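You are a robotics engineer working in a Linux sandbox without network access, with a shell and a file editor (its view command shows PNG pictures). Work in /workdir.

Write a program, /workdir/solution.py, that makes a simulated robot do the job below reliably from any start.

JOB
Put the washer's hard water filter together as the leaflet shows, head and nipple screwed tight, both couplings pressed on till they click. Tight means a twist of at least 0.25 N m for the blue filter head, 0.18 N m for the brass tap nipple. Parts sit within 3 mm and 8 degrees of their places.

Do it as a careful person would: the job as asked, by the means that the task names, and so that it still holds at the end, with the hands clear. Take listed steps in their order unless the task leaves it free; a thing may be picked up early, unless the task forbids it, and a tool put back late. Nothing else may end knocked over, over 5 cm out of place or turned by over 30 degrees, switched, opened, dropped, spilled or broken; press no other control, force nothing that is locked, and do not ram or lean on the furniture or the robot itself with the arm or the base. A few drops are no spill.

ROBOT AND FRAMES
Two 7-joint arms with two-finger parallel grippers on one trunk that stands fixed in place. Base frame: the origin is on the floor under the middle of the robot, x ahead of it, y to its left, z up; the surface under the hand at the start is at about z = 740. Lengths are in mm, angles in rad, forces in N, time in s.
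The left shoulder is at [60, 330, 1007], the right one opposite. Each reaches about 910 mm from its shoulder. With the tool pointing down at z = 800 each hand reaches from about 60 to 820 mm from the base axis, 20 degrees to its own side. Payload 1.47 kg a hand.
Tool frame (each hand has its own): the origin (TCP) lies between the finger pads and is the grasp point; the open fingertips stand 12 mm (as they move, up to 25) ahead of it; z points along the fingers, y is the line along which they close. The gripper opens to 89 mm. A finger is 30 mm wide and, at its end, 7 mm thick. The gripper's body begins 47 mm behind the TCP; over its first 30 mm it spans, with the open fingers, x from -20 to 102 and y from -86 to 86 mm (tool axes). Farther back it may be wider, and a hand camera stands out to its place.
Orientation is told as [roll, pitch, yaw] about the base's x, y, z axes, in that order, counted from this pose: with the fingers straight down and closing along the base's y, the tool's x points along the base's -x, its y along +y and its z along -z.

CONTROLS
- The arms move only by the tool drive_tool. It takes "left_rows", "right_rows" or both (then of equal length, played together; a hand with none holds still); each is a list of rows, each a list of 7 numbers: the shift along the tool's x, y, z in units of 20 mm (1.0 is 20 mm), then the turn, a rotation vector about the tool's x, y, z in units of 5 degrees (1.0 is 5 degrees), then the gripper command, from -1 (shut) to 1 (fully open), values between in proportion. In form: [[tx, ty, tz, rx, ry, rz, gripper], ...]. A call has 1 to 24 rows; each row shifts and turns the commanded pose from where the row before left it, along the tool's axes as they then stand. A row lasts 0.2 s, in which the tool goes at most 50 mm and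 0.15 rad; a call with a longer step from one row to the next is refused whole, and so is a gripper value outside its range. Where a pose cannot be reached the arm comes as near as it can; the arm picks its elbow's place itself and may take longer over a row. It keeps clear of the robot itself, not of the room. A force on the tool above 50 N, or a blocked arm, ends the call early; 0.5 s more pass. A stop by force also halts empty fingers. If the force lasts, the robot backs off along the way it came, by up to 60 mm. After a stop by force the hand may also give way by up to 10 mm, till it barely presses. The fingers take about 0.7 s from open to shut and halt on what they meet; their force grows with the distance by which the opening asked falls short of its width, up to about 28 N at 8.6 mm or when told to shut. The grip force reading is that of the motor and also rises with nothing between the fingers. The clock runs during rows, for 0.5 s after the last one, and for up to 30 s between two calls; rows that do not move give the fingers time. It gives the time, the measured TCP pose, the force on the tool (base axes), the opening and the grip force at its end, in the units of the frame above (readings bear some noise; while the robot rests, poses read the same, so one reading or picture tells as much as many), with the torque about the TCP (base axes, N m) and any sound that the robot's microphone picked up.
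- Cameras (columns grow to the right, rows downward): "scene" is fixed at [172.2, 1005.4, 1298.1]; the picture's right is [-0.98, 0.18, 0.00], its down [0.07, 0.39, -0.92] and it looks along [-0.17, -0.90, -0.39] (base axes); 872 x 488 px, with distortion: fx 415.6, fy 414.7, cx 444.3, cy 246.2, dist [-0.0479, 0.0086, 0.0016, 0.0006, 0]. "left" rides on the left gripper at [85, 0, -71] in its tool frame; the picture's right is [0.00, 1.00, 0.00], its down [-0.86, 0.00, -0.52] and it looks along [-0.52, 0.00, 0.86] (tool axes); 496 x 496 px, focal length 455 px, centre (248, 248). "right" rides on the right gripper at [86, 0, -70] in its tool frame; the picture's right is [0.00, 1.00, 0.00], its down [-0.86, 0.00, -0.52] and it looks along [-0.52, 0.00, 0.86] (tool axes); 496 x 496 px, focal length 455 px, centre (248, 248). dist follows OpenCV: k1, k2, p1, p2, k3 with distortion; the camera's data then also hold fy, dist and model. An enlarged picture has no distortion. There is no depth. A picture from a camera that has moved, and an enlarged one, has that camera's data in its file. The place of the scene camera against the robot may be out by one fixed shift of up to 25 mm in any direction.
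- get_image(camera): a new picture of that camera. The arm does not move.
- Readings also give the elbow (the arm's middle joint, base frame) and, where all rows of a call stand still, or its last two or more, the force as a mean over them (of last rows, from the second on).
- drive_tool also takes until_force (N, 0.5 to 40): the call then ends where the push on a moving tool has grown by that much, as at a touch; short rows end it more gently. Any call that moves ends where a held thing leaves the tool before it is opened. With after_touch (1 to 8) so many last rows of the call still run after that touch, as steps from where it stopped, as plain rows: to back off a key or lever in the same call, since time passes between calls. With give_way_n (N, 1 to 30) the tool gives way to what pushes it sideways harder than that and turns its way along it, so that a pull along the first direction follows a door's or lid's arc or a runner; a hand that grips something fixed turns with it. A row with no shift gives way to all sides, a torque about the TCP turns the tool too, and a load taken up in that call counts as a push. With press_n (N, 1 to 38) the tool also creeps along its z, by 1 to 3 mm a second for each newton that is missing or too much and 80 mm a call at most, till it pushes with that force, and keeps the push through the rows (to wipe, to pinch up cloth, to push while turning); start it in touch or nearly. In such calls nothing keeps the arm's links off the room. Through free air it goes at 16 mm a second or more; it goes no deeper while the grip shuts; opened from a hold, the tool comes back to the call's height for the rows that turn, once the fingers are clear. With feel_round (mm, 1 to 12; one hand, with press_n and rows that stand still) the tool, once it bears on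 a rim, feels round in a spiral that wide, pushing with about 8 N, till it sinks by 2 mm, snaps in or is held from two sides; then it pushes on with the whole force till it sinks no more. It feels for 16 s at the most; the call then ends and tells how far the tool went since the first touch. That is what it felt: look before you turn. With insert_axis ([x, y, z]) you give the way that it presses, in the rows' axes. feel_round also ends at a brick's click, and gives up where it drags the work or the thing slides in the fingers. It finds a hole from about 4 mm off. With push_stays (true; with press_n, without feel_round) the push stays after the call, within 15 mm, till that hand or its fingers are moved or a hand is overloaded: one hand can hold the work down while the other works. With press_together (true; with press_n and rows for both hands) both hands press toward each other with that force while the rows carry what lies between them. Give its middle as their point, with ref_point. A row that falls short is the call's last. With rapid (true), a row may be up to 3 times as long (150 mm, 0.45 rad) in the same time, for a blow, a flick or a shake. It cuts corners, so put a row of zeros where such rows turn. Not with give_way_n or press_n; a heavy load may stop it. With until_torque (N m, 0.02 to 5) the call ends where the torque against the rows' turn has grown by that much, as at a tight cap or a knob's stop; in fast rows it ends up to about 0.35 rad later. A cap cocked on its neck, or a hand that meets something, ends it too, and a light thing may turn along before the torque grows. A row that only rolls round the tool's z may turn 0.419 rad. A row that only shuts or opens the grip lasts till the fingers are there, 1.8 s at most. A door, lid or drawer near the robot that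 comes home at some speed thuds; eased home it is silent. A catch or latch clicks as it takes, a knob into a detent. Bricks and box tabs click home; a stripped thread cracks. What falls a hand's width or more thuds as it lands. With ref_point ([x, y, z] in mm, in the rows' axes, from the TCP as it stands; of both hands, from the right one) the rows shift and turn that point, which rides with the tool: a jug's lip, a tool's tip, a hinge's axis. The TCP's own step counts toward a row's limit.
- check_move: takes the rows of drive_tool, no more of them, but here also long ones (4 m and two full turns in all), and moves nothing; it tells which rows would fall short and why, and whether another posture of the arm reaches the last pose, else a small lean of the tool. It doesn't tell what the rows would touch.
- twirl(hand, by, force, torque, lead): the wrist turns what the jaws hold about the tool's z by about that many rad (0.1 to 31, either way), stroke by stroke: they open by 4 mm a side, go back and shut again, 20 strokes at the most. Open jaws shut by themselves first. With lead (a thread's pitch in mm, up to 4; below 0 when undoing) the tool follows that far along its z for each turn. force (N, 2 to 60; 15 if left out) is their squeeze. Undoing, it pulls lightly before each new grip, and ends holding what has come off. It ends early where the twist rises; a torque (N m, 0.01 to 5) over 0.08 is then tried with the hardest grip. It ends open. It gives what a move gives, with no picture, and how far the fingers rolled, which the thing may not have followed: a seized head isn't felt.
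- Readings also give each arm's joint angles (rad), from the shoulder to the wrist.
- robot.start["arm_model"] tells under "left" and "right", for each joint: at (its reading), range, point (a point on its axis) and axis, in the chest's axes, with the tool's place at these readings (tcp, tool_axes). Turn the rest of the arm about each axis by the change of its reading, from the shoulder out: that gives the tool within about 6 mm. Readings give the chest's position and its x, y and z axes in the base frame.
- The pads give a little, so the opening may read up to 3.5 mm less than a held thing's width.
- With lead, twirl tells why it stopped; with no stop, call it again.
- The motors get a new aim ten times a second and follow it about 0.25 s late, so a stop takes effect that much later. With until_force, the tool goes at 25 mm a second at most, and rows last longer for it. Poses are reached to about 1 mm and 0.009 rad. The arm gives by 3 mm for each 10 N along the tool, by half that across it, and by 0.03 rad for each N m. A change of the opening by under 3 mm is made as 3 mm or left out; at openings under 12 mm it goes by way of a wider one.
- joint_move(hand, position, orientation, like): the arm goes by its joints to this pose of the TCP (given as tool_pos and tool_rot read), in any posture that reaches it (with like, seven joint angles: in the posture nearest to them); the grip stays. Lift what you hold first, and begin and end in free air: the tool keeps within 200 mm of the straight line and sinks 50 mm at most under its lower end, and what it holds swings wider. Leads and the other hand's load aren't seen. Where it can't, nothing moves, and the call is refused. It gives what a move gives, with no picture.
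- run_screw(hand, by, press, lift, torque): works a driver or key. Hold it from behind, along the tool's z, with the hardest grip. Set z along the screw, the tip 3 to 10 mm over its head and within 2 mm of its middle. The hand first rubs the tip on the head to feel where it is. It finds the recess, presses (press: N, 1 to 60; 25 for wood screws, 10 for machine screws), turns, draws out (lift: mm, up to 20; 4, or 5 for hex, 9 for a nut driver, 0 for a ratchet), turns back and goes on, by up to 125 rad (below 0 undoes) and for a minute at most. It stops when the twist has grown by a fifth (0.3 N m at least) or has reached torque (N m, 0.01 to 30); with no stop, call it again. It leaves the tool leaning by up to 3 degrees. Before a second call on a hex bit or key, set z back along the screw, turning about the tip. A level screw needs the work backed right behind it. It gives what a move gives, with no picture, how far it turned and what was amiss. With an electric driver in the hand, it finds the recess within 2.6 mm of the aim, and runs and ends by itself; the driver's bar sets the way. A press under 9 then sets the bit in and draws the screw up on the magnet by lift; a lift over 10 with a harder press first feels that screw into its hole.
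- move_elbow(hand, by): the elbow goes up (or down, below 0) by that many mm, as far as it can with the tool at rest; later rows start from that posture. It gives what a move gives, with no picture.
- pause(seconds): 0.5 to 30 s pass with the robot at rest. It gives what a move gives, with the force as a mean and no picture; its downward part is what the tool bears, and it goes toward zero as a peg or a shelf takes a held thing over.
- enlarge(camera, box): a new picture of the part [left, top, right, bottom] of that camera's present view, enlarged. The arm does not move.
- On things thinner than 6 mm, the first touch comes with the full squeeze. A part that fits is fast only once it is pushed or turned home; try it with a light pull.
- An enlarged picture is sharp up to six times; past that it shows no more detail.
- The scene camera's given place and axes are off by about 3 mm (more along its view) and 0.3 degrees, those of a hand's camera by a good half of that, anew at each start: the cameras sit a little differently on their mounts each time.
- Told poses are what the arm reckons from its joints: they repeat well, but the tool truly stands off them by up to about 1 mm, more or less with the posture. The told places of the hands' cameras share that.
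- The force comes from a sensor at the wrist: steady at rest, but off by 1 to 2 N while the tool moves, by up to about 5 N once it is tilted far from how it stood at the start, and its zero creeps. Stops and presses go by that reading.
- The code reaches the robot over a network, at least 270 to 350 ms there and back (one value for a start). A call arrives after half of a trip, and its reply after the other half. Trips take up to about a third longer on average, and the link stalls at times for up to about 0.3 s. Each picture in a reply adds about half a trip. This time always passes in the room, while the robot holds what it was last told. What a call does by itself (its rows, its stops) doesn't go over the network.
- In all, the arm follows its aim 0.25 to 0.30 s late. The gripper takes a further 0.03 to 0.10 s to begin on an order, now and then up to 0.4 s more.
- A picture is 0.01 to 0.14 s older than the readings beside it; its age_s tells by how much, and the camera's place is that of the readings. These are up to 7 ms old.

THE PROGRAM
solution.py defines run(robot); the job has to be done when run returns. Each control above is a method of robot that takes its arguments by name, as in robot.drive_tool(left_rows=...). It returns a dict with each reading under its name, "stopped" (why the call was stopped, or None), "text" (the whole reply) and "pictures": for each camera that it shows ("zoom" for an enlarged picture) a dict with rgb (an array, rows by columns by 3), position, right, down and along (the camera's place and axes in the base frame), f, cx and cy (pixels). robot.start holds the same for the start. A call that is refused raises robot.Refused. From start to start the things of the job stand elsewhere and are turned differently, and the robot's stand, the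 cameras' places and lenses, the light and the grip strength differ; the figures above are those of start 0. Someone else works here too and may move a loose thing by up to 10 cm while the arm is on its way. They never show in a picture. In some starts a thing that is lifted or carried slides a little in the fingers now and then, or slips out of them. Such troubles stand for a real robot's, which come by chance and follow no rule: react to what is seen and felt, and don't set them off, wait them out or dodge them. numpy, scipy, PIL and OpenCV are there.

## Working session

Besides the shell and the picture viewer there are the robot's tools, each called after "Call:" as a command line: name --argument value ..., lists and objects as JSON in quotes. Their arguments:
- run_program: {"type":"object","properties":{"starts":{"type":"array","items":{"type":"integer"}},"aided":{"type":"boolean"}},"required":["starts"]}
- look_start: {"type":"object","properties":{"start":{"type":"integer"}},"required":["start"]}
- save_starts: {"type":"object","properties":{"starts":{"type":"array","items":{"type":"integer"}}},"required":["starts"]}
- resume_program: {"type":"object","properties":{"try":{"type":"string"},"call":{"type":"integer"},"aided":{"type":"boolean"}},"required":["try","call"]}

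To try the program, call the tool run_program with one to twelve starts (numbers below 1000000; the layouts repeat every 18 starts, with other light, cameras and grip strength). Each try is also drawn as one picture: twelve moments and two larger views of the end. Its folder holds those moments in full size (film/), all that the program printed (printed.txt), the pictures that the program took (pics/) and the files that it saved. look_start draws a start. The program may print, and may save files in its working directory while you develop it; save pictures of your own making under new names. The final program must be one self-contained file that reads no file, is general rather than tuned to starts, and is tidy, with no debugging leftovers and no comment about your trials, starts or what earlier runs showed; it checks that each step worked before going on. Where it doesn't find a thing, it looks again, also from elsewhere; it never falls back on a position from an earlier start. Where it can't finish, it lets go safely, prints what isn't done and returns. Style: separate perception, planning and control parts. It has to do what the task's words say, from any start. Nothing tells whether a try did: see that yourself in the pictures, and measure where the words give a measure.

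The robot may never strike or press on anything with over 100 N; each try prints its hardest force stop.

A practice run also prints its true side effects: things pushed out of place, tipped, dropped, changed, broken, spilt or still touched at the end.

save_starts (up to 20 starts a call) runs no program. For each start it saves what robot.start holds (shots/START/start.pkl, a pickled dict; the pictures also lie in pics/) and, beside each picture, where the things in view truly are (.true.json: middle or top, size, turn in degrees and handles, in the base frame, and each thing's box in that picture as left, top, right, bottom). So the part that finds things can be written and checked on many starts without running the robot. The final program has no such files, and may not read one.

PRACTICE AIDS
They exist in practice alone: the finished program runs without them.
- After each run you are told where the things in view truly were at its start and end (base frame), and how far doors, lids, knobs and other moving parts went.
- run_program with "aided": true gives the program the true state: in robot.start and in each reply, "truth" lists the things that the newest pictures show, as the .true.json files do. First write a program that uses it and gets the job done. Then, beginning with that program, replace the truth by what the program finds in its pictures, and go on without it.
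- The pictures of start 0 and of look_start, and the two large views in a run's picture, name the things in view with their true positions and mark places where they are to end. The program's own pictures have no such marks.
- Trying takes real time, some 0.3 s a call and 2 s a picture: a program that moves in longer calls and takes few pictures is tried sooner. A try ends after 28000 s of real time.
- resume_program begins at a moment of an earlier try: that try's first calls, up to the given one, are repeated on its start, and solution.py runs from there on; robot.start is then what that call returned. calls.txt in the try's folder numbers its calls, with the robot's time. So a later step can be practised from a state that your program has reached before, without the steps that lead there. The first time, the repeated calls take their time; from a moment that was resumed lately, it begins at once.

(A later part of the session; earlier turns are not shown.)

```bash
cd /workdir; cat src/0_head.py src/1_parts.py
```

```text
"""Put the washer's hard water filter together, in the order of its leaflet.

Sections: geometry, the parts, perception, planning, control, the job.
Lengths are in mm and angles in rad; places are in the base frame unless said otherwise.
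"""
from collections import Counter
from contextlib import suppress
from dataclasses import dataclass, field, replace
from functools import cached_property, lru_cache
from itertools import cycle, islice, product
from operator import attrgetter

import cv2
import numpy as np
from scipy import ndimage
from scipy.optimize import least_squares
from scipy.spatial.transform import Rotation

# =====================================================================================
# Geometry
# =====================================================================================

TABLE = 740.0
UP = np.array([0.0, 0.0, 1.0])
TOOL_DOWN = np.diag([-1.0, 1.0, -1.0])
DEG = np.pi / 180
HEADINGS = np.arange(0, 360, 15) * DEG
LONGEST_AT = 18.08  # the opening at which the fingers reach farthest


class Trouble(Exception):
    """Something did not go as planned; the step may be tried again."""


class NoWay(Trouble):
    """The planner finds no way to do it."""


class Hidden(Trouble):
    """What marks a seat does not show in the picture."""


class Replan(Trouble):
    """A close look showed a thing otherwise than it was planned for."""


def unit(v):
    v = np.asarray(v, float)
    return v / np.maximum(np.linalg.norm(v, axis=-1, keepdims=True), 1e-12)


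def level(heading):
    """The level unit vector with this heading."""
    return np.array([np.cos(heading), np.sin(heading), 0.0])


def heading_of(v):
    return float(np.arctan2(v[1], v[0]))


def wrap(angle):
    return (angle + np.pi) % (2 * np.pi) - np.pi


def at_height(point, z):
    return np.array([point[0], point[1], z], float)


def level_distance(a, b):
    return float(np.hypot(a[0] - b[0], a[1] - b[1]))


def turn(rotation_vector):
    return Rotation.from_rotvec(rotation_vector).as_matrix()


def turn_between(start, end):
    """The rotation vector, in base axes, that takes one orientation to another."""
    return Rotation.from_matrix(end @ start.T).as_rotvec()


def angle_between(a, b):
    return float(np.arccos(np.clip(unit(a) @ unit(b), -1, 1)))


@dataclass(frozen=True)
class Pose:
    """A place and an orientation, whose columns are the x, y and z axes."""

    p: np.ndarray
    R: np.ndarray

    def __matmul__(self, other):
        return Pose(self.p + self.R @ other.p, self.R @ other.R)

    def inverse(self):
        return Pose(-self.R.T @ self.p, self.R.T)

    def apply(self, points):
        return self.p + np.asarray(points, float) @ self.R.T

    def shifted(self, by):
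        return Pose(self.p + by, self.R)

    def rolled(self, angle):
        return Pose(self.p, self.R @ turn(angle * UP))

    @property
    def z(self):
        return self.R[:, 2]


def tilted(heading, tilt=0.0):
    """The orientation whose z axis leans by `tilt` from the vertical toward `heading`."""
    return turn(heading * UP) @ turn([0.0, tilt, 0.0])


def tool_axes(heading, lean=0.0, side=0.0):
    """A tool that points down with its camera toward `heading`.

    With `lean` the hand leans toward its camera, with `side` toward one of its fingers.
    """
    return tilted(heading, lean) @ turn([np.pi + side, 0.0, 0.0])


def finger_reach(opening=LONGEST_AT):
    """How far the fingertips stand ahead of the TCP; they swing on parallel links."""
    return np.sqrt(55.0 ** 2 - ((np.asarray(opening) - LONGEST_AT) / 2) ** 2) - 30.04


# =====================================================================================
# The parts
# =====================================================================================

PAINTS = ("blue", "green", "red", "orange", "brass", "yellow", "white", "steel", "grey", "black", "wood")
BLUE, GREEN, RED, ORANGE, BRASS, YELLOW, WHITE, STEEL, GREY, BLACK, WOOD = range(len(PAINTS))
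ANY = -1


@dataclass
class Features:
    """What a shape shows to an eye: points on edges, on painted faces and just outside it."""

    edges: np.ndarray
    tangents: np.ndarray
    faces: np.ndarray
    paints: np.ndarray
    fringe: np.ndarray

    def moved(self, pose):
        return Features(pose.apply(self.edges), self.tangents @ pose.R.T,
                        pose.apply(self.faces), self.paints, pose.apply(self.fringe))

    def kept(self, test):
        edge, face = test(self.edges), test(self.faces)
        return Features(self.edges[edge], self.tangents[edge], self.faces[face], self.paints[face],
                        self.fringe[test(self.fringe)])

    @staticmethod
    def joined(pieces):
        return Features(*(np.concatenate(arrays) for arrays in zip(*(vars(p).values() for p in pieces))))


class Solid:
    """A solid of revolution about z.

    Its outline is a loop of (radius, height, paint): outward along the bottom, up the outside
    and back. The paint is that of the face which starts at that corner.
    """

    GRID = 0.1
    STEPS = np.concatenate([np.arange(0.5, 4, 0.5), np.arange(4, 64, 1.2)])

    def __init__(self, *outline):
        self.corners = np.array([corner[:2] for corner in outline], float)
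        self.paints = np.array([corner[2] for corner in outline])
        self.sides = np.roll(self.corners, -1, 0) - self.corners
        self.normals = unit(self.sides[:, ::-1] * [1, -1])
        self.radius, self.height = self.corners.max(0)
        self.belly = self.corners[self.corners[:, 0] == self.radius, 1].mean()  # the height at which it is widest
        self.filled = np.zeros((int(self.height / self.GRID) + 20, int(self.radius / self.GRID) + 20), np.uint8)
        cv2.fillPoly(self.filled, [np.round((self.corners + [0, 1]) / self.GRID).astype(np.int32)], 1)
        self.filled = cv2.erode(self.filled, np.ones((3, 3), np.uint8))

    def contains(self, points):
        rows = np.clip((points[..., 2] + 1) / self.GRID + 0.5, 0, self.filled.shape[0] - 1)
        columns = np.minimum(np.hypot(points[..., 0], points[..., 1]) / self.GRID + 0.5, self.filled.shape[1] - 1)
        return self.filled[rows.astype(int), columns.astype(int)] > 0

    def hides(self, points, eye, steps=STEPS):
        """Which points lie behind the solid; all in its own frame."""
        return self.contains(points[:, None] + unit(eye - points)[:, None] * steps[:, None]).any(1)

    def depth_below(self, axis):
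        """How far the solid reaches below its origin when its axis points this way."""
        return float(np.max(self.corners[:, 0] * np.hypot(axis[0], axis[1]) - self.corners[:, 1] * axis[2]))

    def features(self, pose, eye):
        sight = eye - pose.p
        across = unit(np.cross(pose.z, sight + 1e-6))
        facing = Pose(pose.p, np.column_stack([np.cross(across, pose.z), across, pose.z]))
        bearing = round(angle_between(sight, pose.z) / (2 * DEG))
        return self._seen_from(bearing, round(8 * np.log(np.linalg.norm(sight)))).moved(facing)

    @lru_cache(maxsize=4000)
    def _seen_from(self, bearing, remoteness):
        eye = np.exp(remoteness / 8) * np.array([np.sin(2 * DEG * bearing) + 1e-6, 0, np.cos(2 * DEG * bearing)])
        edges, tangents = self._edges(eye)
        faces, paints = self._faces(eye)
        middle = UP * self.height / 2
        outward = unit(np.cross(tangents, eye - edges))
        outward *= np.sign(np.sum(outward * (edges - middle), 1))[:, None]
        fringe = (edges + 3 * outward)[::2]
        fringe = fringe[~self.hides(fringe, eye, np.arange(-60, 60, 1.0))]
        return Features(edges, tangents, faces, paints, fringe).kept(lambda points: ~self.hides(points, eye))

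    def _facing(self, side, radius, height, angles, eye):
        return self.normals[side, 0] * (eye[0] * np.cos(angles) - radius) + self.normals[side, 1] * (eye[2] - height)

    @staticmethod
    def around(radius, height, angles):
        return np.stack(np.broadcast_arrays(radius * np.cos(angles), radius * np.sin(angles), height), -1)

    def _edges(self, eye, spacing=1.3):
        points, tangents = [], []
        for i, (radius, height) in enumerate(self.corners):
            if radius > 1:
                angles = np.linspace(0, 2 * np.pi, int(2 * np.pi * radius / spacing), endpoint=False)
                before, after = (self._facing(side, radius, height, angles, eye) > 0 for side in (i - 1, i))
                sharp = self.normals[i - 1] @ self.normals[i] < 0.8 or self.paints[i - 1] != self.paints[i]
                angles = angles[(before ^ after) | (before & after & sharp)]
                points.append(self.around(radius, height, angles))
                tangents.append(self.around(1.0, 0.0, angles + np.pi / 2))
            (outward, upward), length = self.normals[i], np.linalg.norm(self.sides[i])
            if outward > 0.1 and length > 1.5:
                cosine = (outward * radius - upward * (eye[2] - height)) / (outward * eye[0])
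                for angle in (np.arccos(cosine), -np.arccos(cosine)) if abs(cosine) < 1 else ():
                    along = self.corners[i] + np.arange(spacing / 2, length, spacing)[:, None] * unit(self.sides[i])
                    points.append(self.around(along[:, 0], along[:, 1], angle))
                    tangents.append(self.around(*unit(self.sides[i]), np.full(len(along), angle)))
        return np.concatenate(points), np.concatenate(tangents)

    def _faces(self, eye, count=900):
        areas = (self.corners[:, 0] + self.sides[:, 0] / 2) * np.linalg.norm(self.sides, axis=1)
        chance = np.random.default_rng(0)
        side = chance.choice(len(areas), count, p=areas / areas.sum())
        radius, height = (self.corners[side] + chance.uniform(0.1, 0.9, (count, 1)) * self.sides[side]).T
        angles = chance.uniform(0, 2 * np.pi, count)
        seen = self._facing(side, radius, height, angles, eye) > chance.random(count) * np.linalg.norm(eye)
        seen &= self.paints[side] != ANY
        return self.around(radius, height, angles)[seen], self.paints[side][seen]


def bossed_disc(paint):
    return Solid((5.6, 0, paint), (19, 0, paint), (19, 2.8, paint), (9, 2.8, paint), (9, 12, paint), (5.6, 12, ANY))


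def cartridge(height, paint, side):
    return Solid((6.2, 0, paint), (18.5, 0, side), (18.5, height, paint), (6.2, height, ANY),
                 (5.5, height - 1, ANY), (5.5, 1, ANY))


def coupling(collar, body):
    return Solid((7.6, 0, collar), (13.2, 0, collar), (13.2, 17, collar), (11.1, 17, body), (11.1, 27, body),
                 (6.3, 31, body), (6.6, 36, body), (5.9, 46, body), (4, 46, ANY), (4, 18, ANY), (7.6, 18, ANY))


@dataclass(frozen=True, eq=False)
class Part:
    """A part of the filter. Its origin is the middle of its bottom face, as it is to be fitted."""

    name: str
    shape: Solid
    key_paint: int
    width: float = 0.0  # between the fingers when it is taken upright
    tips: float = 0.0  # height of the fingertips over its origin in that grip
    girth: float = 0.0  # between the fingers when it is taken lying
    lies_at: tuple = ()  # tilts at which it can rest on its side
    lands_at: tuple = ()  # tilts at which it can rest on its top, as after a fall
    reversible: bool = False


STRAINER = Part("steel strainer", bossed_disc(STEEL), STEEL, 18.0, 5.5, 38.0, (), (np.pi,))
WHITE_CARTRIDGE = Part("white cartridge", cartridge(36, WHITE, STEEL), WHITE, 37.0, 22.0, 37.0, (90 * DEG,),
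                       reversible=True)
DIVIDER = Part("green divider", bossed_disc(GREEN), GREEN, 18.0, 5.5, 38.0, (), (np.pi,))
ORANGE_CARTRIDGE = Part("orange cartridge", cartridge(26, ORANGE, ORANGE), ORANGE, 37.0, 13.0, 37.0, (90 * DEG,),
                        reversible=True)
RING = Part("sealing ring", Solid((23.8, 0, BLACK), (27.5, 0, BLACK), (27.5, 5, BLACK), (23.8, 5, BLACK)),
            BLACK, 9.0, -0.5, reversible=True)
HEAD = Part("filter head", Solid((23.5, 0, BLUE), (27.5, 0, BLUE), (27.5, 18.4, BLUE), (25.8, 20, BLUE),
                                 (14.6, 20, BLUE), (14.6, 31, BLUE), (11.2, 31, BLUE), (10.5, 30, BLUE),
                                 (10.5, 20, ANY), (0, 20, ANY), (0, 14, ANY), (23.5, 14, BLUE)),
            BLUE, 55.0, 4.0, 55.0, (), (132 * DEG, np.pi))
WASHER = Part("screen washer", Solid((0, 0, RED), (9.9, 0, RED), (9.9, 2.9, RED), (5.7, 2.9, ANY), (5.7, 11, ANY),
                                     (4.6, 13, ANY), (2.5, 14, ANY), (0, 14, ANY)),
              RED, 11.4, 5.5, 19.8, (112 * DEG,))
NIPPLE = Part("tap nipple", Solid((4, 0, BRASS), (9.9, 0, BRASS), (9.9, 11, BRASS), (14, 11, BRASS),
                                  (14, 21.6, BRASS), (7, 21.6, BRASS), (7, 36.8, BRASS), (5.8, 38, BRASS),
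                                  (4, 38, ANY)),
              BRASS, 28.0, 12.0, 28.0, (92 * DEG, 114 * DEG, 70 * DEG))
YELLOW_COUPLING = Part("yellow coupling", coupling(YELLOW, STEEL), YELLOW, 22.2, 18.5, 26.4, (100 * DEG,))
GREY_COUPLING = Part("grey coupling", coupling(GREY, GREY), GREY, 22.2, 18.5, 26.4, (100 * DEG,))

REST_HEIGHT, REST_RADIUS = 13.0, 36.0
RING_BORE, NECK_RADIUS = 23.8, 23.0
RING_WALL = 23.4  # from the ring's middle to the middle of a grip on its wall
BASE_HEIGHT, BASE_HALF_WIDTH, BASE_BACK, BASE_FRONT = 12.0, 29.0, -34.0, 74.0
SPIGOT_PLACE, SPIGOT_TOP = 56.0, 28.0
FLANGE_HEIGHT, ROD_HEIGHT, NECK_TOP, PORT_TOP = 83.0, 98.8, 102.0, 122.0
SPIGOT = Part("spigot", Solid((0, 0, ANY), (7, 0, BLUE), (7, 14.8, BLUE), (5.8, 16, BLUE), (3.8, 16, BLACK),
                              (0, 16, ANY)), WOOD)
FLANGE = Part("flange", Solid((23, 0, BLUE), (27.5, 0, BLUE), (27.5, 3, BLUE), (23, 3, ANY)), BLUE)
ROD = Part("rod", Solid((0, 0, ANY), (5, 0, ANY), (5, 1, WHITE), (3.2, 3, WHITE), (0, 3, ANY)), WHITE)
TUBE = Solid((0, 0, ANY), (23, 0, ANY), (23, 72, ANY), (0, 72, ANY))


class BowlShape:
    """The bowl: its origin is under the tube's axis and its x axis points to the spigot."""

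    radius, height = 27.5, NECK_TOP

    def __init__(self):
        angles = np.linspace(0, np.pi / 2, 14)
        corners = [(BASE_FRONT, 1, 20.0), (BASE_BACK, 1, 14.0), (BASE_BACK, -1, 14.0), (BASE_FRONT, -1, 20.0)]
        loop = np.concatenate([
            np.array([x - np.sign(x) * r, y * (BASE_HALF_WIDTH - r), 0]) + Solid.around(r, 0.0, angles + i * np.pi / 2)
            for i, (x, y, r) in enumerate(corners)])
        loop = np.vstack([loop, loop[:1]])
        lengths = np.concatenate([[0], np.cumsum(np.linalg.norm(np.diff(loop, axis=0), axis=1))])
        self.rim = np.column_stack([np.interp(np.arange(0, lengths[-1], 1.6), lengths, c) for c in loop.T])
        self.along = unit(np.roll(self.rim, -1, 0) - np.roll(self.rim, 1, 0))
        self.deck = np.array([(x, y, BASE_HEIGHT) for x in np.arange(-26, 66, 5.0) for y in np.arange(-22.5, 23, 5)])

    def features(self, pose, eye):
        eye = pose.inverse().apply(eye)
        outward = np.cross(self.along, UP)
        near = np.sum(outward * (eye - self.rim), 1) > 0
        outline = self.rim + np.where(near, 0.5, BASE_HEIGHT - 0.5)[:, None] * UP
        base = Features(outline, self.along, self.deck, np.full(len(self.deck), BLUE), (outline + 4 * outward)[::2])
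        foot = UP * BASE_HEIGHT
        spigot = SPIGOT.shape.features(Pose(foot + [SPIGOT_PLACE, 0, 0], np.eye(3)), eye)
        low = Features.joined([base, replace(spigot, fringe=spigot.fringe[:0])])
        low = low.kept(lambda points: ~TUBE.hides(points - foot, eye - foot, np.arange(0, 150, 3.0)))
        flange = FLANGE.shape.features(Pose(UP * FLANGE_HEIGHT, np.eye(3)), eye)
        return Features.joined([low, replace(flange, fringe=flange.fringe[:0])]).moved(pose)


BOWL = Part("filter bowl", BowlShape(), BLUE, 55.0, 74.0)


@dataclass(frozen=True)
class Step:
    """A step of the leaflet. The heights are those of the part's origin over the table."""

    part: Part
    mouth: float  # where it meets the rim of its seat
    lodged: float  # how far the hand can lower it without force
    home: float
    pitch: float = 0.0  # of its thread
    twist: float = 0.0  # N m to tighten it with
    clicks: bool = False

    @property
    def drops_in(self):
        """Whether the part falls into a hollow when it is let go."""
        return not (self.pitch or self.clicks or self.part is RING)


LEAFLET = (
    Step(STRAINER, NECK_TOP, NECK_TOP - STRAINER.tips, 12.0),
    Step(WHITE_CARTRIDGE, NECK_TOP, NECK_TOP - WHITE_CARTRIDGE.tips, 24.0),
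    Step(DIVIDER, NECK_TOP, NECK_TOP - DIVIDER.tips, 60.0),
    Step(ORANGE_CARTRIDGE, NECK_TOP, NECK_TOP - ORANGE_CARTRIDGE.tips, 72.0),
    Step(RING, NECK_TOP, NECK_TOP - RING.tips, 86.0),
    Step(HEAD, NECK_TOP, 100.0, 91.0, pitch=3.0, twist=0.45),
    Step(WASHER, PORT_TOP, PORT_TOP - WASHER.tips, 110.5),
    Step(NIPPLE, PORT_TOP, 120.0, 113.0, pitch=1.8, twist=0.3),
    Step(YELLOW_COUPLING, 151.0, 146.0, 135.0, clicks=True),
    Step(GREY_COUPLING, SPIGOT_TOP, 23.0, 12.0, clicks=True),
)


@dataclass(frozen=True)
class Thing:
    """A part where it is believed to be; `match` tells how well a picture bore that out."""

    part: Part
    pose: Pose
    match: float = 0.0

    @property
    def middle(self):
        return self.pose.p + self.pose.z * self.part.shape.height / 2

    @property
    def tilt(self):
        return angle_between(self.pose.z, UP)

    @property
    def upright(self):
        return self.tilt < 30 * DEG

    @property
    def capsized(self):
        return self.tilt > 125 * DEG

    @property
    def raised(self):
        """Whether a ring lies on its rest or on the bowl's base, wholly or in part."""
        return self.pose.p[2] > TABLE + REST_HEIGHT / 2 or self.propped

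    @property
    def propped(self):
        """Whether its attitude shows that it leans on some other thing."""
        part = self.part
        if part is BOWL:
            return self.tilt > 3 * DEG or self.pose.p[2] > TABLE + 4
        leeway = (6 if part is RING else 13) * DEG
        return all(abs(self.tilt - tilt) > leeway for tilt in (0.0, *part.lies_at, *part.lands_at))

    @property
    def heading(self):
        """Where the top of a thing on the table leans to, or where the bowl's spigot is."""
        return heading_of(np.cross(self.pose.R[:, 1], UP))
```

```bash
cd /workdir; sed -n 1,330p src/3_planning.py
```

```text
# =====================================================================================
# Planning
# =====================================================================================

LEANS = np.array([0, -6, 6, -12, 12, -18, 18]) * DEG
FINGER_HALF_WIDTH = 15.0
STANDOFF = 75.0  # how far back along its fingers a hand waits before it closes in
HOVER = 62.0  # how far over its seat a held part waits
HOLD_OPENING = 78.0
CROSSING_HEIGHTS = (835, 875, 925, 985, 1050)
ARMS_APART = 20.0
ARM_GAP_WORTH = 4.0  # the elbow is always near the wall, so a small gap there counts as much as a wide one at the hand
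MIDFIELD = np.array([470.0, -100.0, TABLE])
PROPS, PROP_TOP = "props", TABLE + 18.5  # the low things on which a part may come to lie


class Arm:
    """The kinematics of one arm, for many poses at once, with its elbow up."""

    WRIST_REACH = 641.0
    FREE = [0, 1, 3, 4, 5]

    def __init__(self, model, chest):
        self.at, self.limits = np.array(model["at"]), np.array(model["range"])
        self.points, self.axes = chest.apply(model["point"]), unit(model["axis"]) @ chest.R.T
        frame = Rotation.from_matrix(np.transpose(model["tool_axes"])).as_matrix()
        self.tool = chest @ Pose(np.array(model["tcp"]), frame)
        self.shoulder = self.points[0]
        self.side = np.sign(self.shoulder[1])  # 1 for the left arm, -1 for the right
        place, heading = ((260, 530, 1080), -50) if self.side > 0 else ((280, -365, 1080), 80)
        self.parking = Pose(np.array(place, float), tool_axes(heading * DEG))
        self.parked = self.solve([self.parking])[0]

    def forward(self, angles):
        """The tool's places and axes, and a point on each joint's axis with that axis."""
        count = len(angles)
        turns = turn((self.axes * (angles - self.at)[..., None]).reshape(-1, 3)).reshape(count, 7, 3, 3)
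        rotation, shift = np.tile(np.eye(3), (count, 1, 1)), np.zeros((count, 3))
        points, axes = np.empty((count, 7, 3)), np.empty((count, 7, 3))
        for i in range(7):
            points[:, i], axes[:, i] = rotation @ self.points[i] + shift, rotation @ self.axes[i]
            rotation = rotation @ turns[:, i]
            shift = points[:, i] - rotation @ self.points[i]
        return shift + rotation @ self.tool.p, rotation @ self.tool.R, points, axes

    def balls(self, angles):
        """Centres and radii of balls round the arm, whose forearm bulges outward; the last three are its hand."""
        places, frames, points, axes = self.forward(angles)
        elbow, wrist = points[:, 3], points[:, 5]
        back = -axes[:, 4] * np.sign(np.sum(axes[:, 4] * (wrist - elbow), 1, keepdims=True))
        elbow_out, wrist_out = self.side * axes[:, 3], self.side * axes[:, 5]
        balls = [(self.shoulder + k * (elbow - self.shoulder), 60) for k in (0.25, 0.5, 0.75, 1.0)]
        balls += [(elbow + 72 * elbow_out, 66), (wrist + 272 * back + 60 * elbow_out, 55)]
        balls += [(wrist + k * back, 50) for k in (270, 210, 150)]
        balls += [(wrist + 70 * back + 50 * wrist_out, 40), (wrist + 50 * wrist_out, 48), (wrist, 58)]
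        balls += [(places + frames @ point, radius) for *point, radius in (
            (0, 0, -300, 52), (0, 0, -247, 52), (0, 0, -208, 42), (0, 0, -170, 42),
            (0, 0, -100, 62), (0, 0, -30, 62), (85, 0, -85, 35))]
        centres, radii = zip(*balls)
        return np.stack(centres, 1), np.array(radii, float)

    def solve(self, poses):
        """Joint angles for the poses, and how awkward each posture is (inf where there is none)."""
        places, goals = np.array([pose.p for pose in poses]), np.array([pose.R for pose in poses])
        outward = places - 247 * goals[..., 2] - self.shoulder
        angles = np.tile([0.0, 0.2, 0.0, 1.7, 0.0, 1.2, 0.0], (len(poses), 1))
        angles[:, 0] = self.axes[0, 2] * np.arctan2(outward[:, 1], outward[:, 0])
        for _ in range(18):
            tips, frames, points, axes = self.forward(angles)
            error = np.hstack([(places - tips) / 300, goals[..., 2] - frames[..., 2]])
            slopes = np.concatenate([np.cross(axes, tips[:, None] - points) / 300,
                                     np.cross(axes, frames[:, None, :, 2])], 2)[:, self.FREE]
            damped = slopes @ slopes.transpose(0, 2, 1) + 1e-3 * np.eye(5)
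            step = np.linalg.solve(damped, slopes @ error[..., None])[..., 0]
            angles[:, self.FREE] += step * 0.5 / np.maximum(np.abs(step).max(1, keepdims=True), 0.5)
        tips, frames, points, _ = self.forward(angles)
        across = np.einsum("nij,ni->nj", frames, goals[..., 0])
        angles[:, 6] = wrap(np.sign(self.axes[6] @ self.tool.z) * np.arctan2(across[:, 1], across[:, 0]))
        spare = np.minimum(angles - self.limits[:, 0], self.limits[:, 1] - angles).min(1)
        stretch = np.linalg.norm(points[:, 5] - self.shoulder, axis=1)
        cost = (2 * ramp(spare, 0.5, 0.1) + 3 * ramp(stretch, 590, self.WRIST_REACH) + 3 * ramp(stretch, 280, 180)
                + 5 * ramp(angles[:, 5], 0.7, 0.3) + ramp(np.abs(angles[:, 4]), 0.8, 1.8))
        possible = ((np.linalg.norm(places - tips, axis=1) < 2) & (np.linalg.norm(error, axis=1) < 0.02)
                    & (spare > 0.12) & (stretch < self.WRIST_REACH) & (angles[:, 5] > 0.3))
        return angles, np.where(possible, cost, np.inf)


def spread_over(*spans, spacing=17.0):
    """Points on the faces of a box."""
    grids = [np.linspace(low, high, max(2, int(abs(high - low) / spacing) + 2)) for low, high in spans]
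    return [point for point in product(*grids) if any(v in span for v, span in zip(point, spans))]


@lru_cache(maxsize=100)
def hand_points(opening):
    """Points on the fingers, and on the rest of the hand with its camera, in the tool frame."""
    tip, inner = finger_reach(opening), opening / 2
    finger = (spread_over((-15, 15), (inner, inner + 7), (tip, tip - 11))
              + spread_over((-15, 15), (inner + 13, inner + 14), (tip - 11, tip - 37)))
    link = [point for x in (-12, 12)
            for point in np.linspace((x, inner + 22, tip - 34), (x, 53 + 0.4 * opening, -35 - 0.35 * opening), 4)]
    camera = [(x, y, z) for x, z in ((74, -79), (99, -64), (111, -84), (86, -98), (92, -81), (62, -106), (45, -117))
              for y in (-14, 0, 14)]
    body = (spread_over((-22, 28), (-53, 53), (-45, -100))
            + spread_over((-38, 38), (-50, 50), (-110, -180), spacing=25.0)
            + spread_over((-57, -40), (-25, 25), (-80, -118), spacing=25.0))
    mirror = np.array([1, -1, 1])
    return np.vstack([finger, finger * mirror]), np.vstack([link, link * mirror, camera, body])


def outline_points(part):
    """Points on a part's outside, in its own frame."""
    if part is BOWL:
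        return np.vstack([part.shape.rim[::8], outline_points(FLANGE) + UP * (NECK_TOP - 3)])
    return np.concatenate([Solid.around(radius, height, HEADINGS[::2]) for radius, height in part.shape.corners])


def convex_pieces(part):
    """Sets of points whose hulls together hide the part; of the bowl, the base comes last."""
    if part is not BOWL:
        return [outline_points(part)]
    spigot = outline_points(SPIGOT) + [SPIGOT_PLACE, 0.0, BASE_HEIGHT]
    prisms = (outline_points(FLANGE), PORT_TOP), (part.shape.rim, BASE_HEIGHT)
    return [spigot] + [np.vstack([loop, loop + UP * top]) for loop, top in prisms]


@dataclass
class World:
    """What is believed: the room, the loose things and what has been fitted so far."""

    room: Room = field(default_factory=Room)
    things: dict = field(default_factory=dict)
    fitted: dict = field(default_factory=dict)  # the height of each fitted part's origin
    fast: set = field(default_factory=set)  # the parts that were felt to get tight or heard to click
    last_seen: dict = field(default_factory=dict)
    uneven: list = field(default_factory=list)  # posts round places where nothing more is to be set down
    rest: np.ndarray = None  # where the ring's wooden rest stands
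    station: np.ndarray = None  # where the spigot was when the bowl was found to be well placed

    def forget(self, part):
        self.last_seen[part] = self.things.pop(part).middle

    def make_way_for(self, thing):
        """Forget the small parts that were believed to be where this thing has turned up, unless it rests on one."""
        for part in () if thing.propped else self.things.keys() - {thing.part, BOWL, RING}:
            if any(level_distance(self.things[part].middle, post) < post[2] for post in self.posts_of(thing)):
                self.forget(part)

    def shift_bowl(self, by):
        self.things[BOWL] = replace(self.things[BOWL], pose=self.things[BOWL].pose.shifted(at_height(by, 0.0)))

    def seat(self, part, height):
        """The part upright at this height over its place in the filter."""
        bowl = self.things[BOWL].pose
        aside = SPIGOT_PLACE if part in (GREY_COUPLING, SPIGOT) else 0.0
        return Thing(part, bowl @ Pose(np.array([aside, 0.0, height]), np.eye(3)))

    @property
    def spigot(self):
        return self.seat(SPIGOT, BASE_HEIGHT)

    def landmark(self, part=None):
        """What shows best where this part's seat is."""
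        if part is GREY_COUPLING:
            return self.spigot
        for top in (NIPPLE, HEAD):
            if top in self.fitted:
                return self.seat(top, self.fitted[top])
        return self.seat(ROD, ROD_HEIGHT)

    def posts_of(self, thing, ignore=()):
        """Upright cylinders (x, y, radius, top) that contain the thing."""
        shape = thing.part.shape
        if thing.part is not BOWL:
            ends = [thing.pose.p + thing.pose.z * shape.height * k for k in (0.25, 0.75)]
            lying = np.hypot(*thing.pose.z[:2])
            top = thing.middle[2] + shape.height / 2 * abs(thing.pose.z[2]) + shape.radius * lying
            radius = REST_RADIUS if thing.part is RING and thing.raised else shape.radius + 3 * lying
            return [(*end[:2], radius, top) for end in ends]
        spans = [(x, 31.0, BASE_HEIGHT) for x in (-5.0, 20.0, 45.0)]
        spans += [(0.0, 28.0, NECK_TOP), (SPIGOT_PLACE, 7.0, SPIGOT_TOP)]
        spans += [(SPIGOT_PLACE * (part is GREY_COUPLING), part.shape.radius, height + part.shape.height)
                  for part, height in self.fitted.items() if part not in ignore]
        tops = thing.pose.apply([(x, 0.0, top) for x, _, top in spans])
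        return [(x, y, span[1], top) for (x, y, top), span in zip(tops, spans)]

    def posts(self, ignore=()):
        posts = [post for part, thing in self.things.items() if part not in ignore
                 for post in self.posts_of(thing, ignore)]
        if BOWL not in self.things and BOWL in self.last_seen:
            posts.append((*self.last_seen[BOWL][:2], 130.0, TABLE + 185))
        if self.rest is not None:
            posts.append((*self.rest[:2], REST_RADIUS, TABLE + REST_HEIGHT))
        if PROPS in ignore or RING in ignore and RING in self.things and self.things[RING].raised:
            posts = [post for post in posts if post[3] > PROP_TOP]
        return np.array(posts + self.room.clutter).reshape(-1, 4)

    def floor_under(self, thing):
        """The top of the low thing on which this one lies, or else of the table."""
        return max((top for *place, radius, top in self.posts([thing.part])
                    if top <= PROP_TOP and level_distance(thing.middle, place) < radius), default=TABLE)

    def perched(self, thing):
        """Whether a small part has to be taken off some other thing before it can be handled as usual."""
        return thing.propped or thing.part is not RING and self.floor_under(thing) > TABLE

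    def room_at(self, places, ignore=()):
        """How much bare table there is round each place."""
        posts = np.vstack([self.posts(ignore), *self.uneven])
        gaps = np.linalg.norm(places[:, None, :2] - posts[:, :2], axis=2) - posts[:, 2]
        return np.minimum(gaps.min(1, initial=np.inf), self.room.inset(places) - 15)


@dataclass(frozen=True)
class Grasp:
    """Where a hand takes a thing, and how the thing then sits in its tool frame."""

    hand: object
    pose: Pose
    load: Thing
    width: float
    cost: float
    rough: bool = False  # whether depth and width are left to be felt

    @property
    def opening(self):
        return self.width + {RING: 10.0, BOWL: 24.0}.get(self.load.part, 18.0)


def fingers_at(tips, axes, width):
    """The tool pose that puts the middle of the fingertips here."""
    return Pose(tips - finger_reach(width) * axes[:, 2], axes)


def backed_off(pose, distance=STANDOFF):
    return pose.shifted(-distance * pose.z)


def top_grasps(hand, thing, lean, higher=0.0):
    """Grasps of an upright thing from above, with the hand leaning so far toward its camera."""
    part = thing.part
    upright = Pose(thing.pose.p, tilted(thing.heading if part is BOWL else 0.0))
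    walls = product((RING_WALL, -RING_WALL), (0, 5 * DEG, 10 * DEG)) if part is RING else [(0.0, 0.0)]
    for (aside, side), heading in product(walls, HEADINGS):
        axes = tool_axes(heading, lean)
        tips = upright.p + UP * (part.tips + higher + 9 * abs(np.sin(lean))) + aside * axes[:, 1]
        load = Thing(part, fingers_at(tips, axes, part.width).inverse() @ upright)
        if part is BOWL:
            pose, swing = thing.pose @ load.pose.inverse(), abs(load.pose.R[0, 0])
        else:
            pose, swing = fingers_at(tips, tool_axes(heading, lean, side * np.sign(aside)), part.width), 0.0
        yield Grasp(hand, pose, load, part.width, (0.45 * abs(lean) + 0.5 * side) / DEG + swing)


def slant_grasps(hand, ring, prop):
    """Grasps of the wall of a ring that lies on a prop of this height; the higher the wall is there, the better."""
    for heading, aside in product(HEADINGS, (RING_WALL, -RING_WALL)):
        axes = tool_axes(heading)
        outward = aside * axes[:, 1]
        tips = at_height(ring.middle + outward * np.cos(ring.tilt), TABLE + prop + 0.8)
        pose = fingers_at(tips, axes, RING.width)
        yield Grasp(hand, pose, Thing(RING, pose.inverse() @ ring.pose), RING.width, 15 * outward @ ring.pose.z)


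def rough_grasps(hand, thing, floor):
    """Grasps of a perched part across its axis, anywhere along the pads and down to the floor under it."""
    part, rests = thing.part, Pose(thing.pose.p, tilted(thing.heading, thing.tilt))
    width = part.width if thing.upright else part.girth
    for heading, lean, place in product(thing.heading + HEADINGS, np.array([0, -15, 15, 30]) * DEG, (0, -9, 9)):
        axes = tool_axes(heading, lean)
        tips = at_height(thing.middle, floor + 0.7 + FINGER_HALF_WIDTH * abs(np.sin(lean))) + place * level(heading)
        pose = fingers_at(tips, axes, LONGEST_AT)
        cost = 25 * abs(axes[:, 1] @ rests.z) + 0.3 * abs(place) + 0.3 * abs(lean) / DEG
        yield Grasp(hand, pose, Thing(part, pose.inverse() @ rests), width, cost, rough=True)


def leaning_tools(heading, leans):
    """For each lean toward the heading, the tool with its camera on the high side and on the low side."""
    for lean in leans:
        yield lean, tool_axes(heading + np.pi, -lean)
        yield lean, tool_axes(heading, lean)


def up_the_pads(heading, lean):
    """The way along a leaning fingertip's edge from its low corner to its high one."""
    return UP * np.sin(lean) - level(heading) * np.cos(lean)


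def side_grasps(hand, thing, leans, side=0.0):
    """Grasps across a lying thing, with the hand leaning toward its top and by `side` round its axis."""
    part, heading = thing.part, thing.heading
    lying = Pose(thing.pose.p, tilted(heading, thing.tilt))
    for lean, axes in leaning_tools(heading, leans):
        half_edge = -FINGER_HALF_WIDTH * up_the_pads(heading, lean)
        rise = TABLE + 2.0 + 22 * abs(side) + max(-2 * half_edge[2], 0.0) - lying.p[2]
        corner = lying.p + UP * rise + level(heading) * (1.5 - rise * lying.z[2]) / np.sin(thing.tilt)
        load = fingers_at(corner + half_edge, axes, part.girth).inverse() @ lying
        yield Grasp(hand, lying.rolled(side) @ load.inverse(), Thing(part, load), part.girth, 0.4 * abs(side) / DEG)


def end_grasps(hand, thing, leans):
    """Grasps of a lying thing by its ends, anywhere across the pads; a cartridge may be taken off its axis."""
    part, lying = thing.part, Pose(thing.pose.p, tilted(thing.heading, thing.tilt))
    places, leeway = ((10, 0, -10, -17), 10.0) if part.reversible else ((10, 0, -10), 1.0)
    for heading, place in product(thing.heading + np.array([90, -90]) * DEG, places):
        for lean, axes in leaning_tools(heading, leans):
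            tips = thing.middle + 4.5 * axes[:, 2] + place * up_the_pads(heading, lean)
            rise = max(TABLE + 1 + FINGER_HALF_WIDTH * np.sin(lean) - tips[2], 0.0)
            if rise < leeway:
                pose = fingers_at(tips + UP * rise, axes, part.shape.height)
                yield Grasp(hand, pose, Thing(part, pose.inverse() @ lying), part.shape.height, 20.0 + 0.2 * abs(place))


def corner_grasps(hand, thing, leans):
    """Grasps of an upright or capsized thing with the lowest corners of the pads, for a hand that may lean far."""
    part, headings = thing.part, thing.heading + HEADINGS
    if thing.upright:
        point, width, cost = thing.pose.p + UP * (part.tips + 4.5), part.width, 20.0
    else:
        point, width, cost = thing.pose.apply(UP * part.shape.belly), part.girth, 0.0
        headings = headings if thing.tilt > 170 * DEG else headings[:1]
    for heading in headings:
        for lean, axes in leaning_tools(heading, leans):
            pose = fingers_at(point + 4.5 * axes[:, 2] + 10 * (lean > 0) * up_the_pads(heading, lean), axes, width)
            load = pose.inverse() @ Pose(thing.pose.p, tilted(heading, thing.tilt))
            yield Grasp(hand, pose, Thing(part, load), width, cost)


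def righting_grasps(hand, thing, leans):
    return (corner_grasps if thing.capsized else side_grasps)(hand, thing, np.array(leans) * DEG)
```

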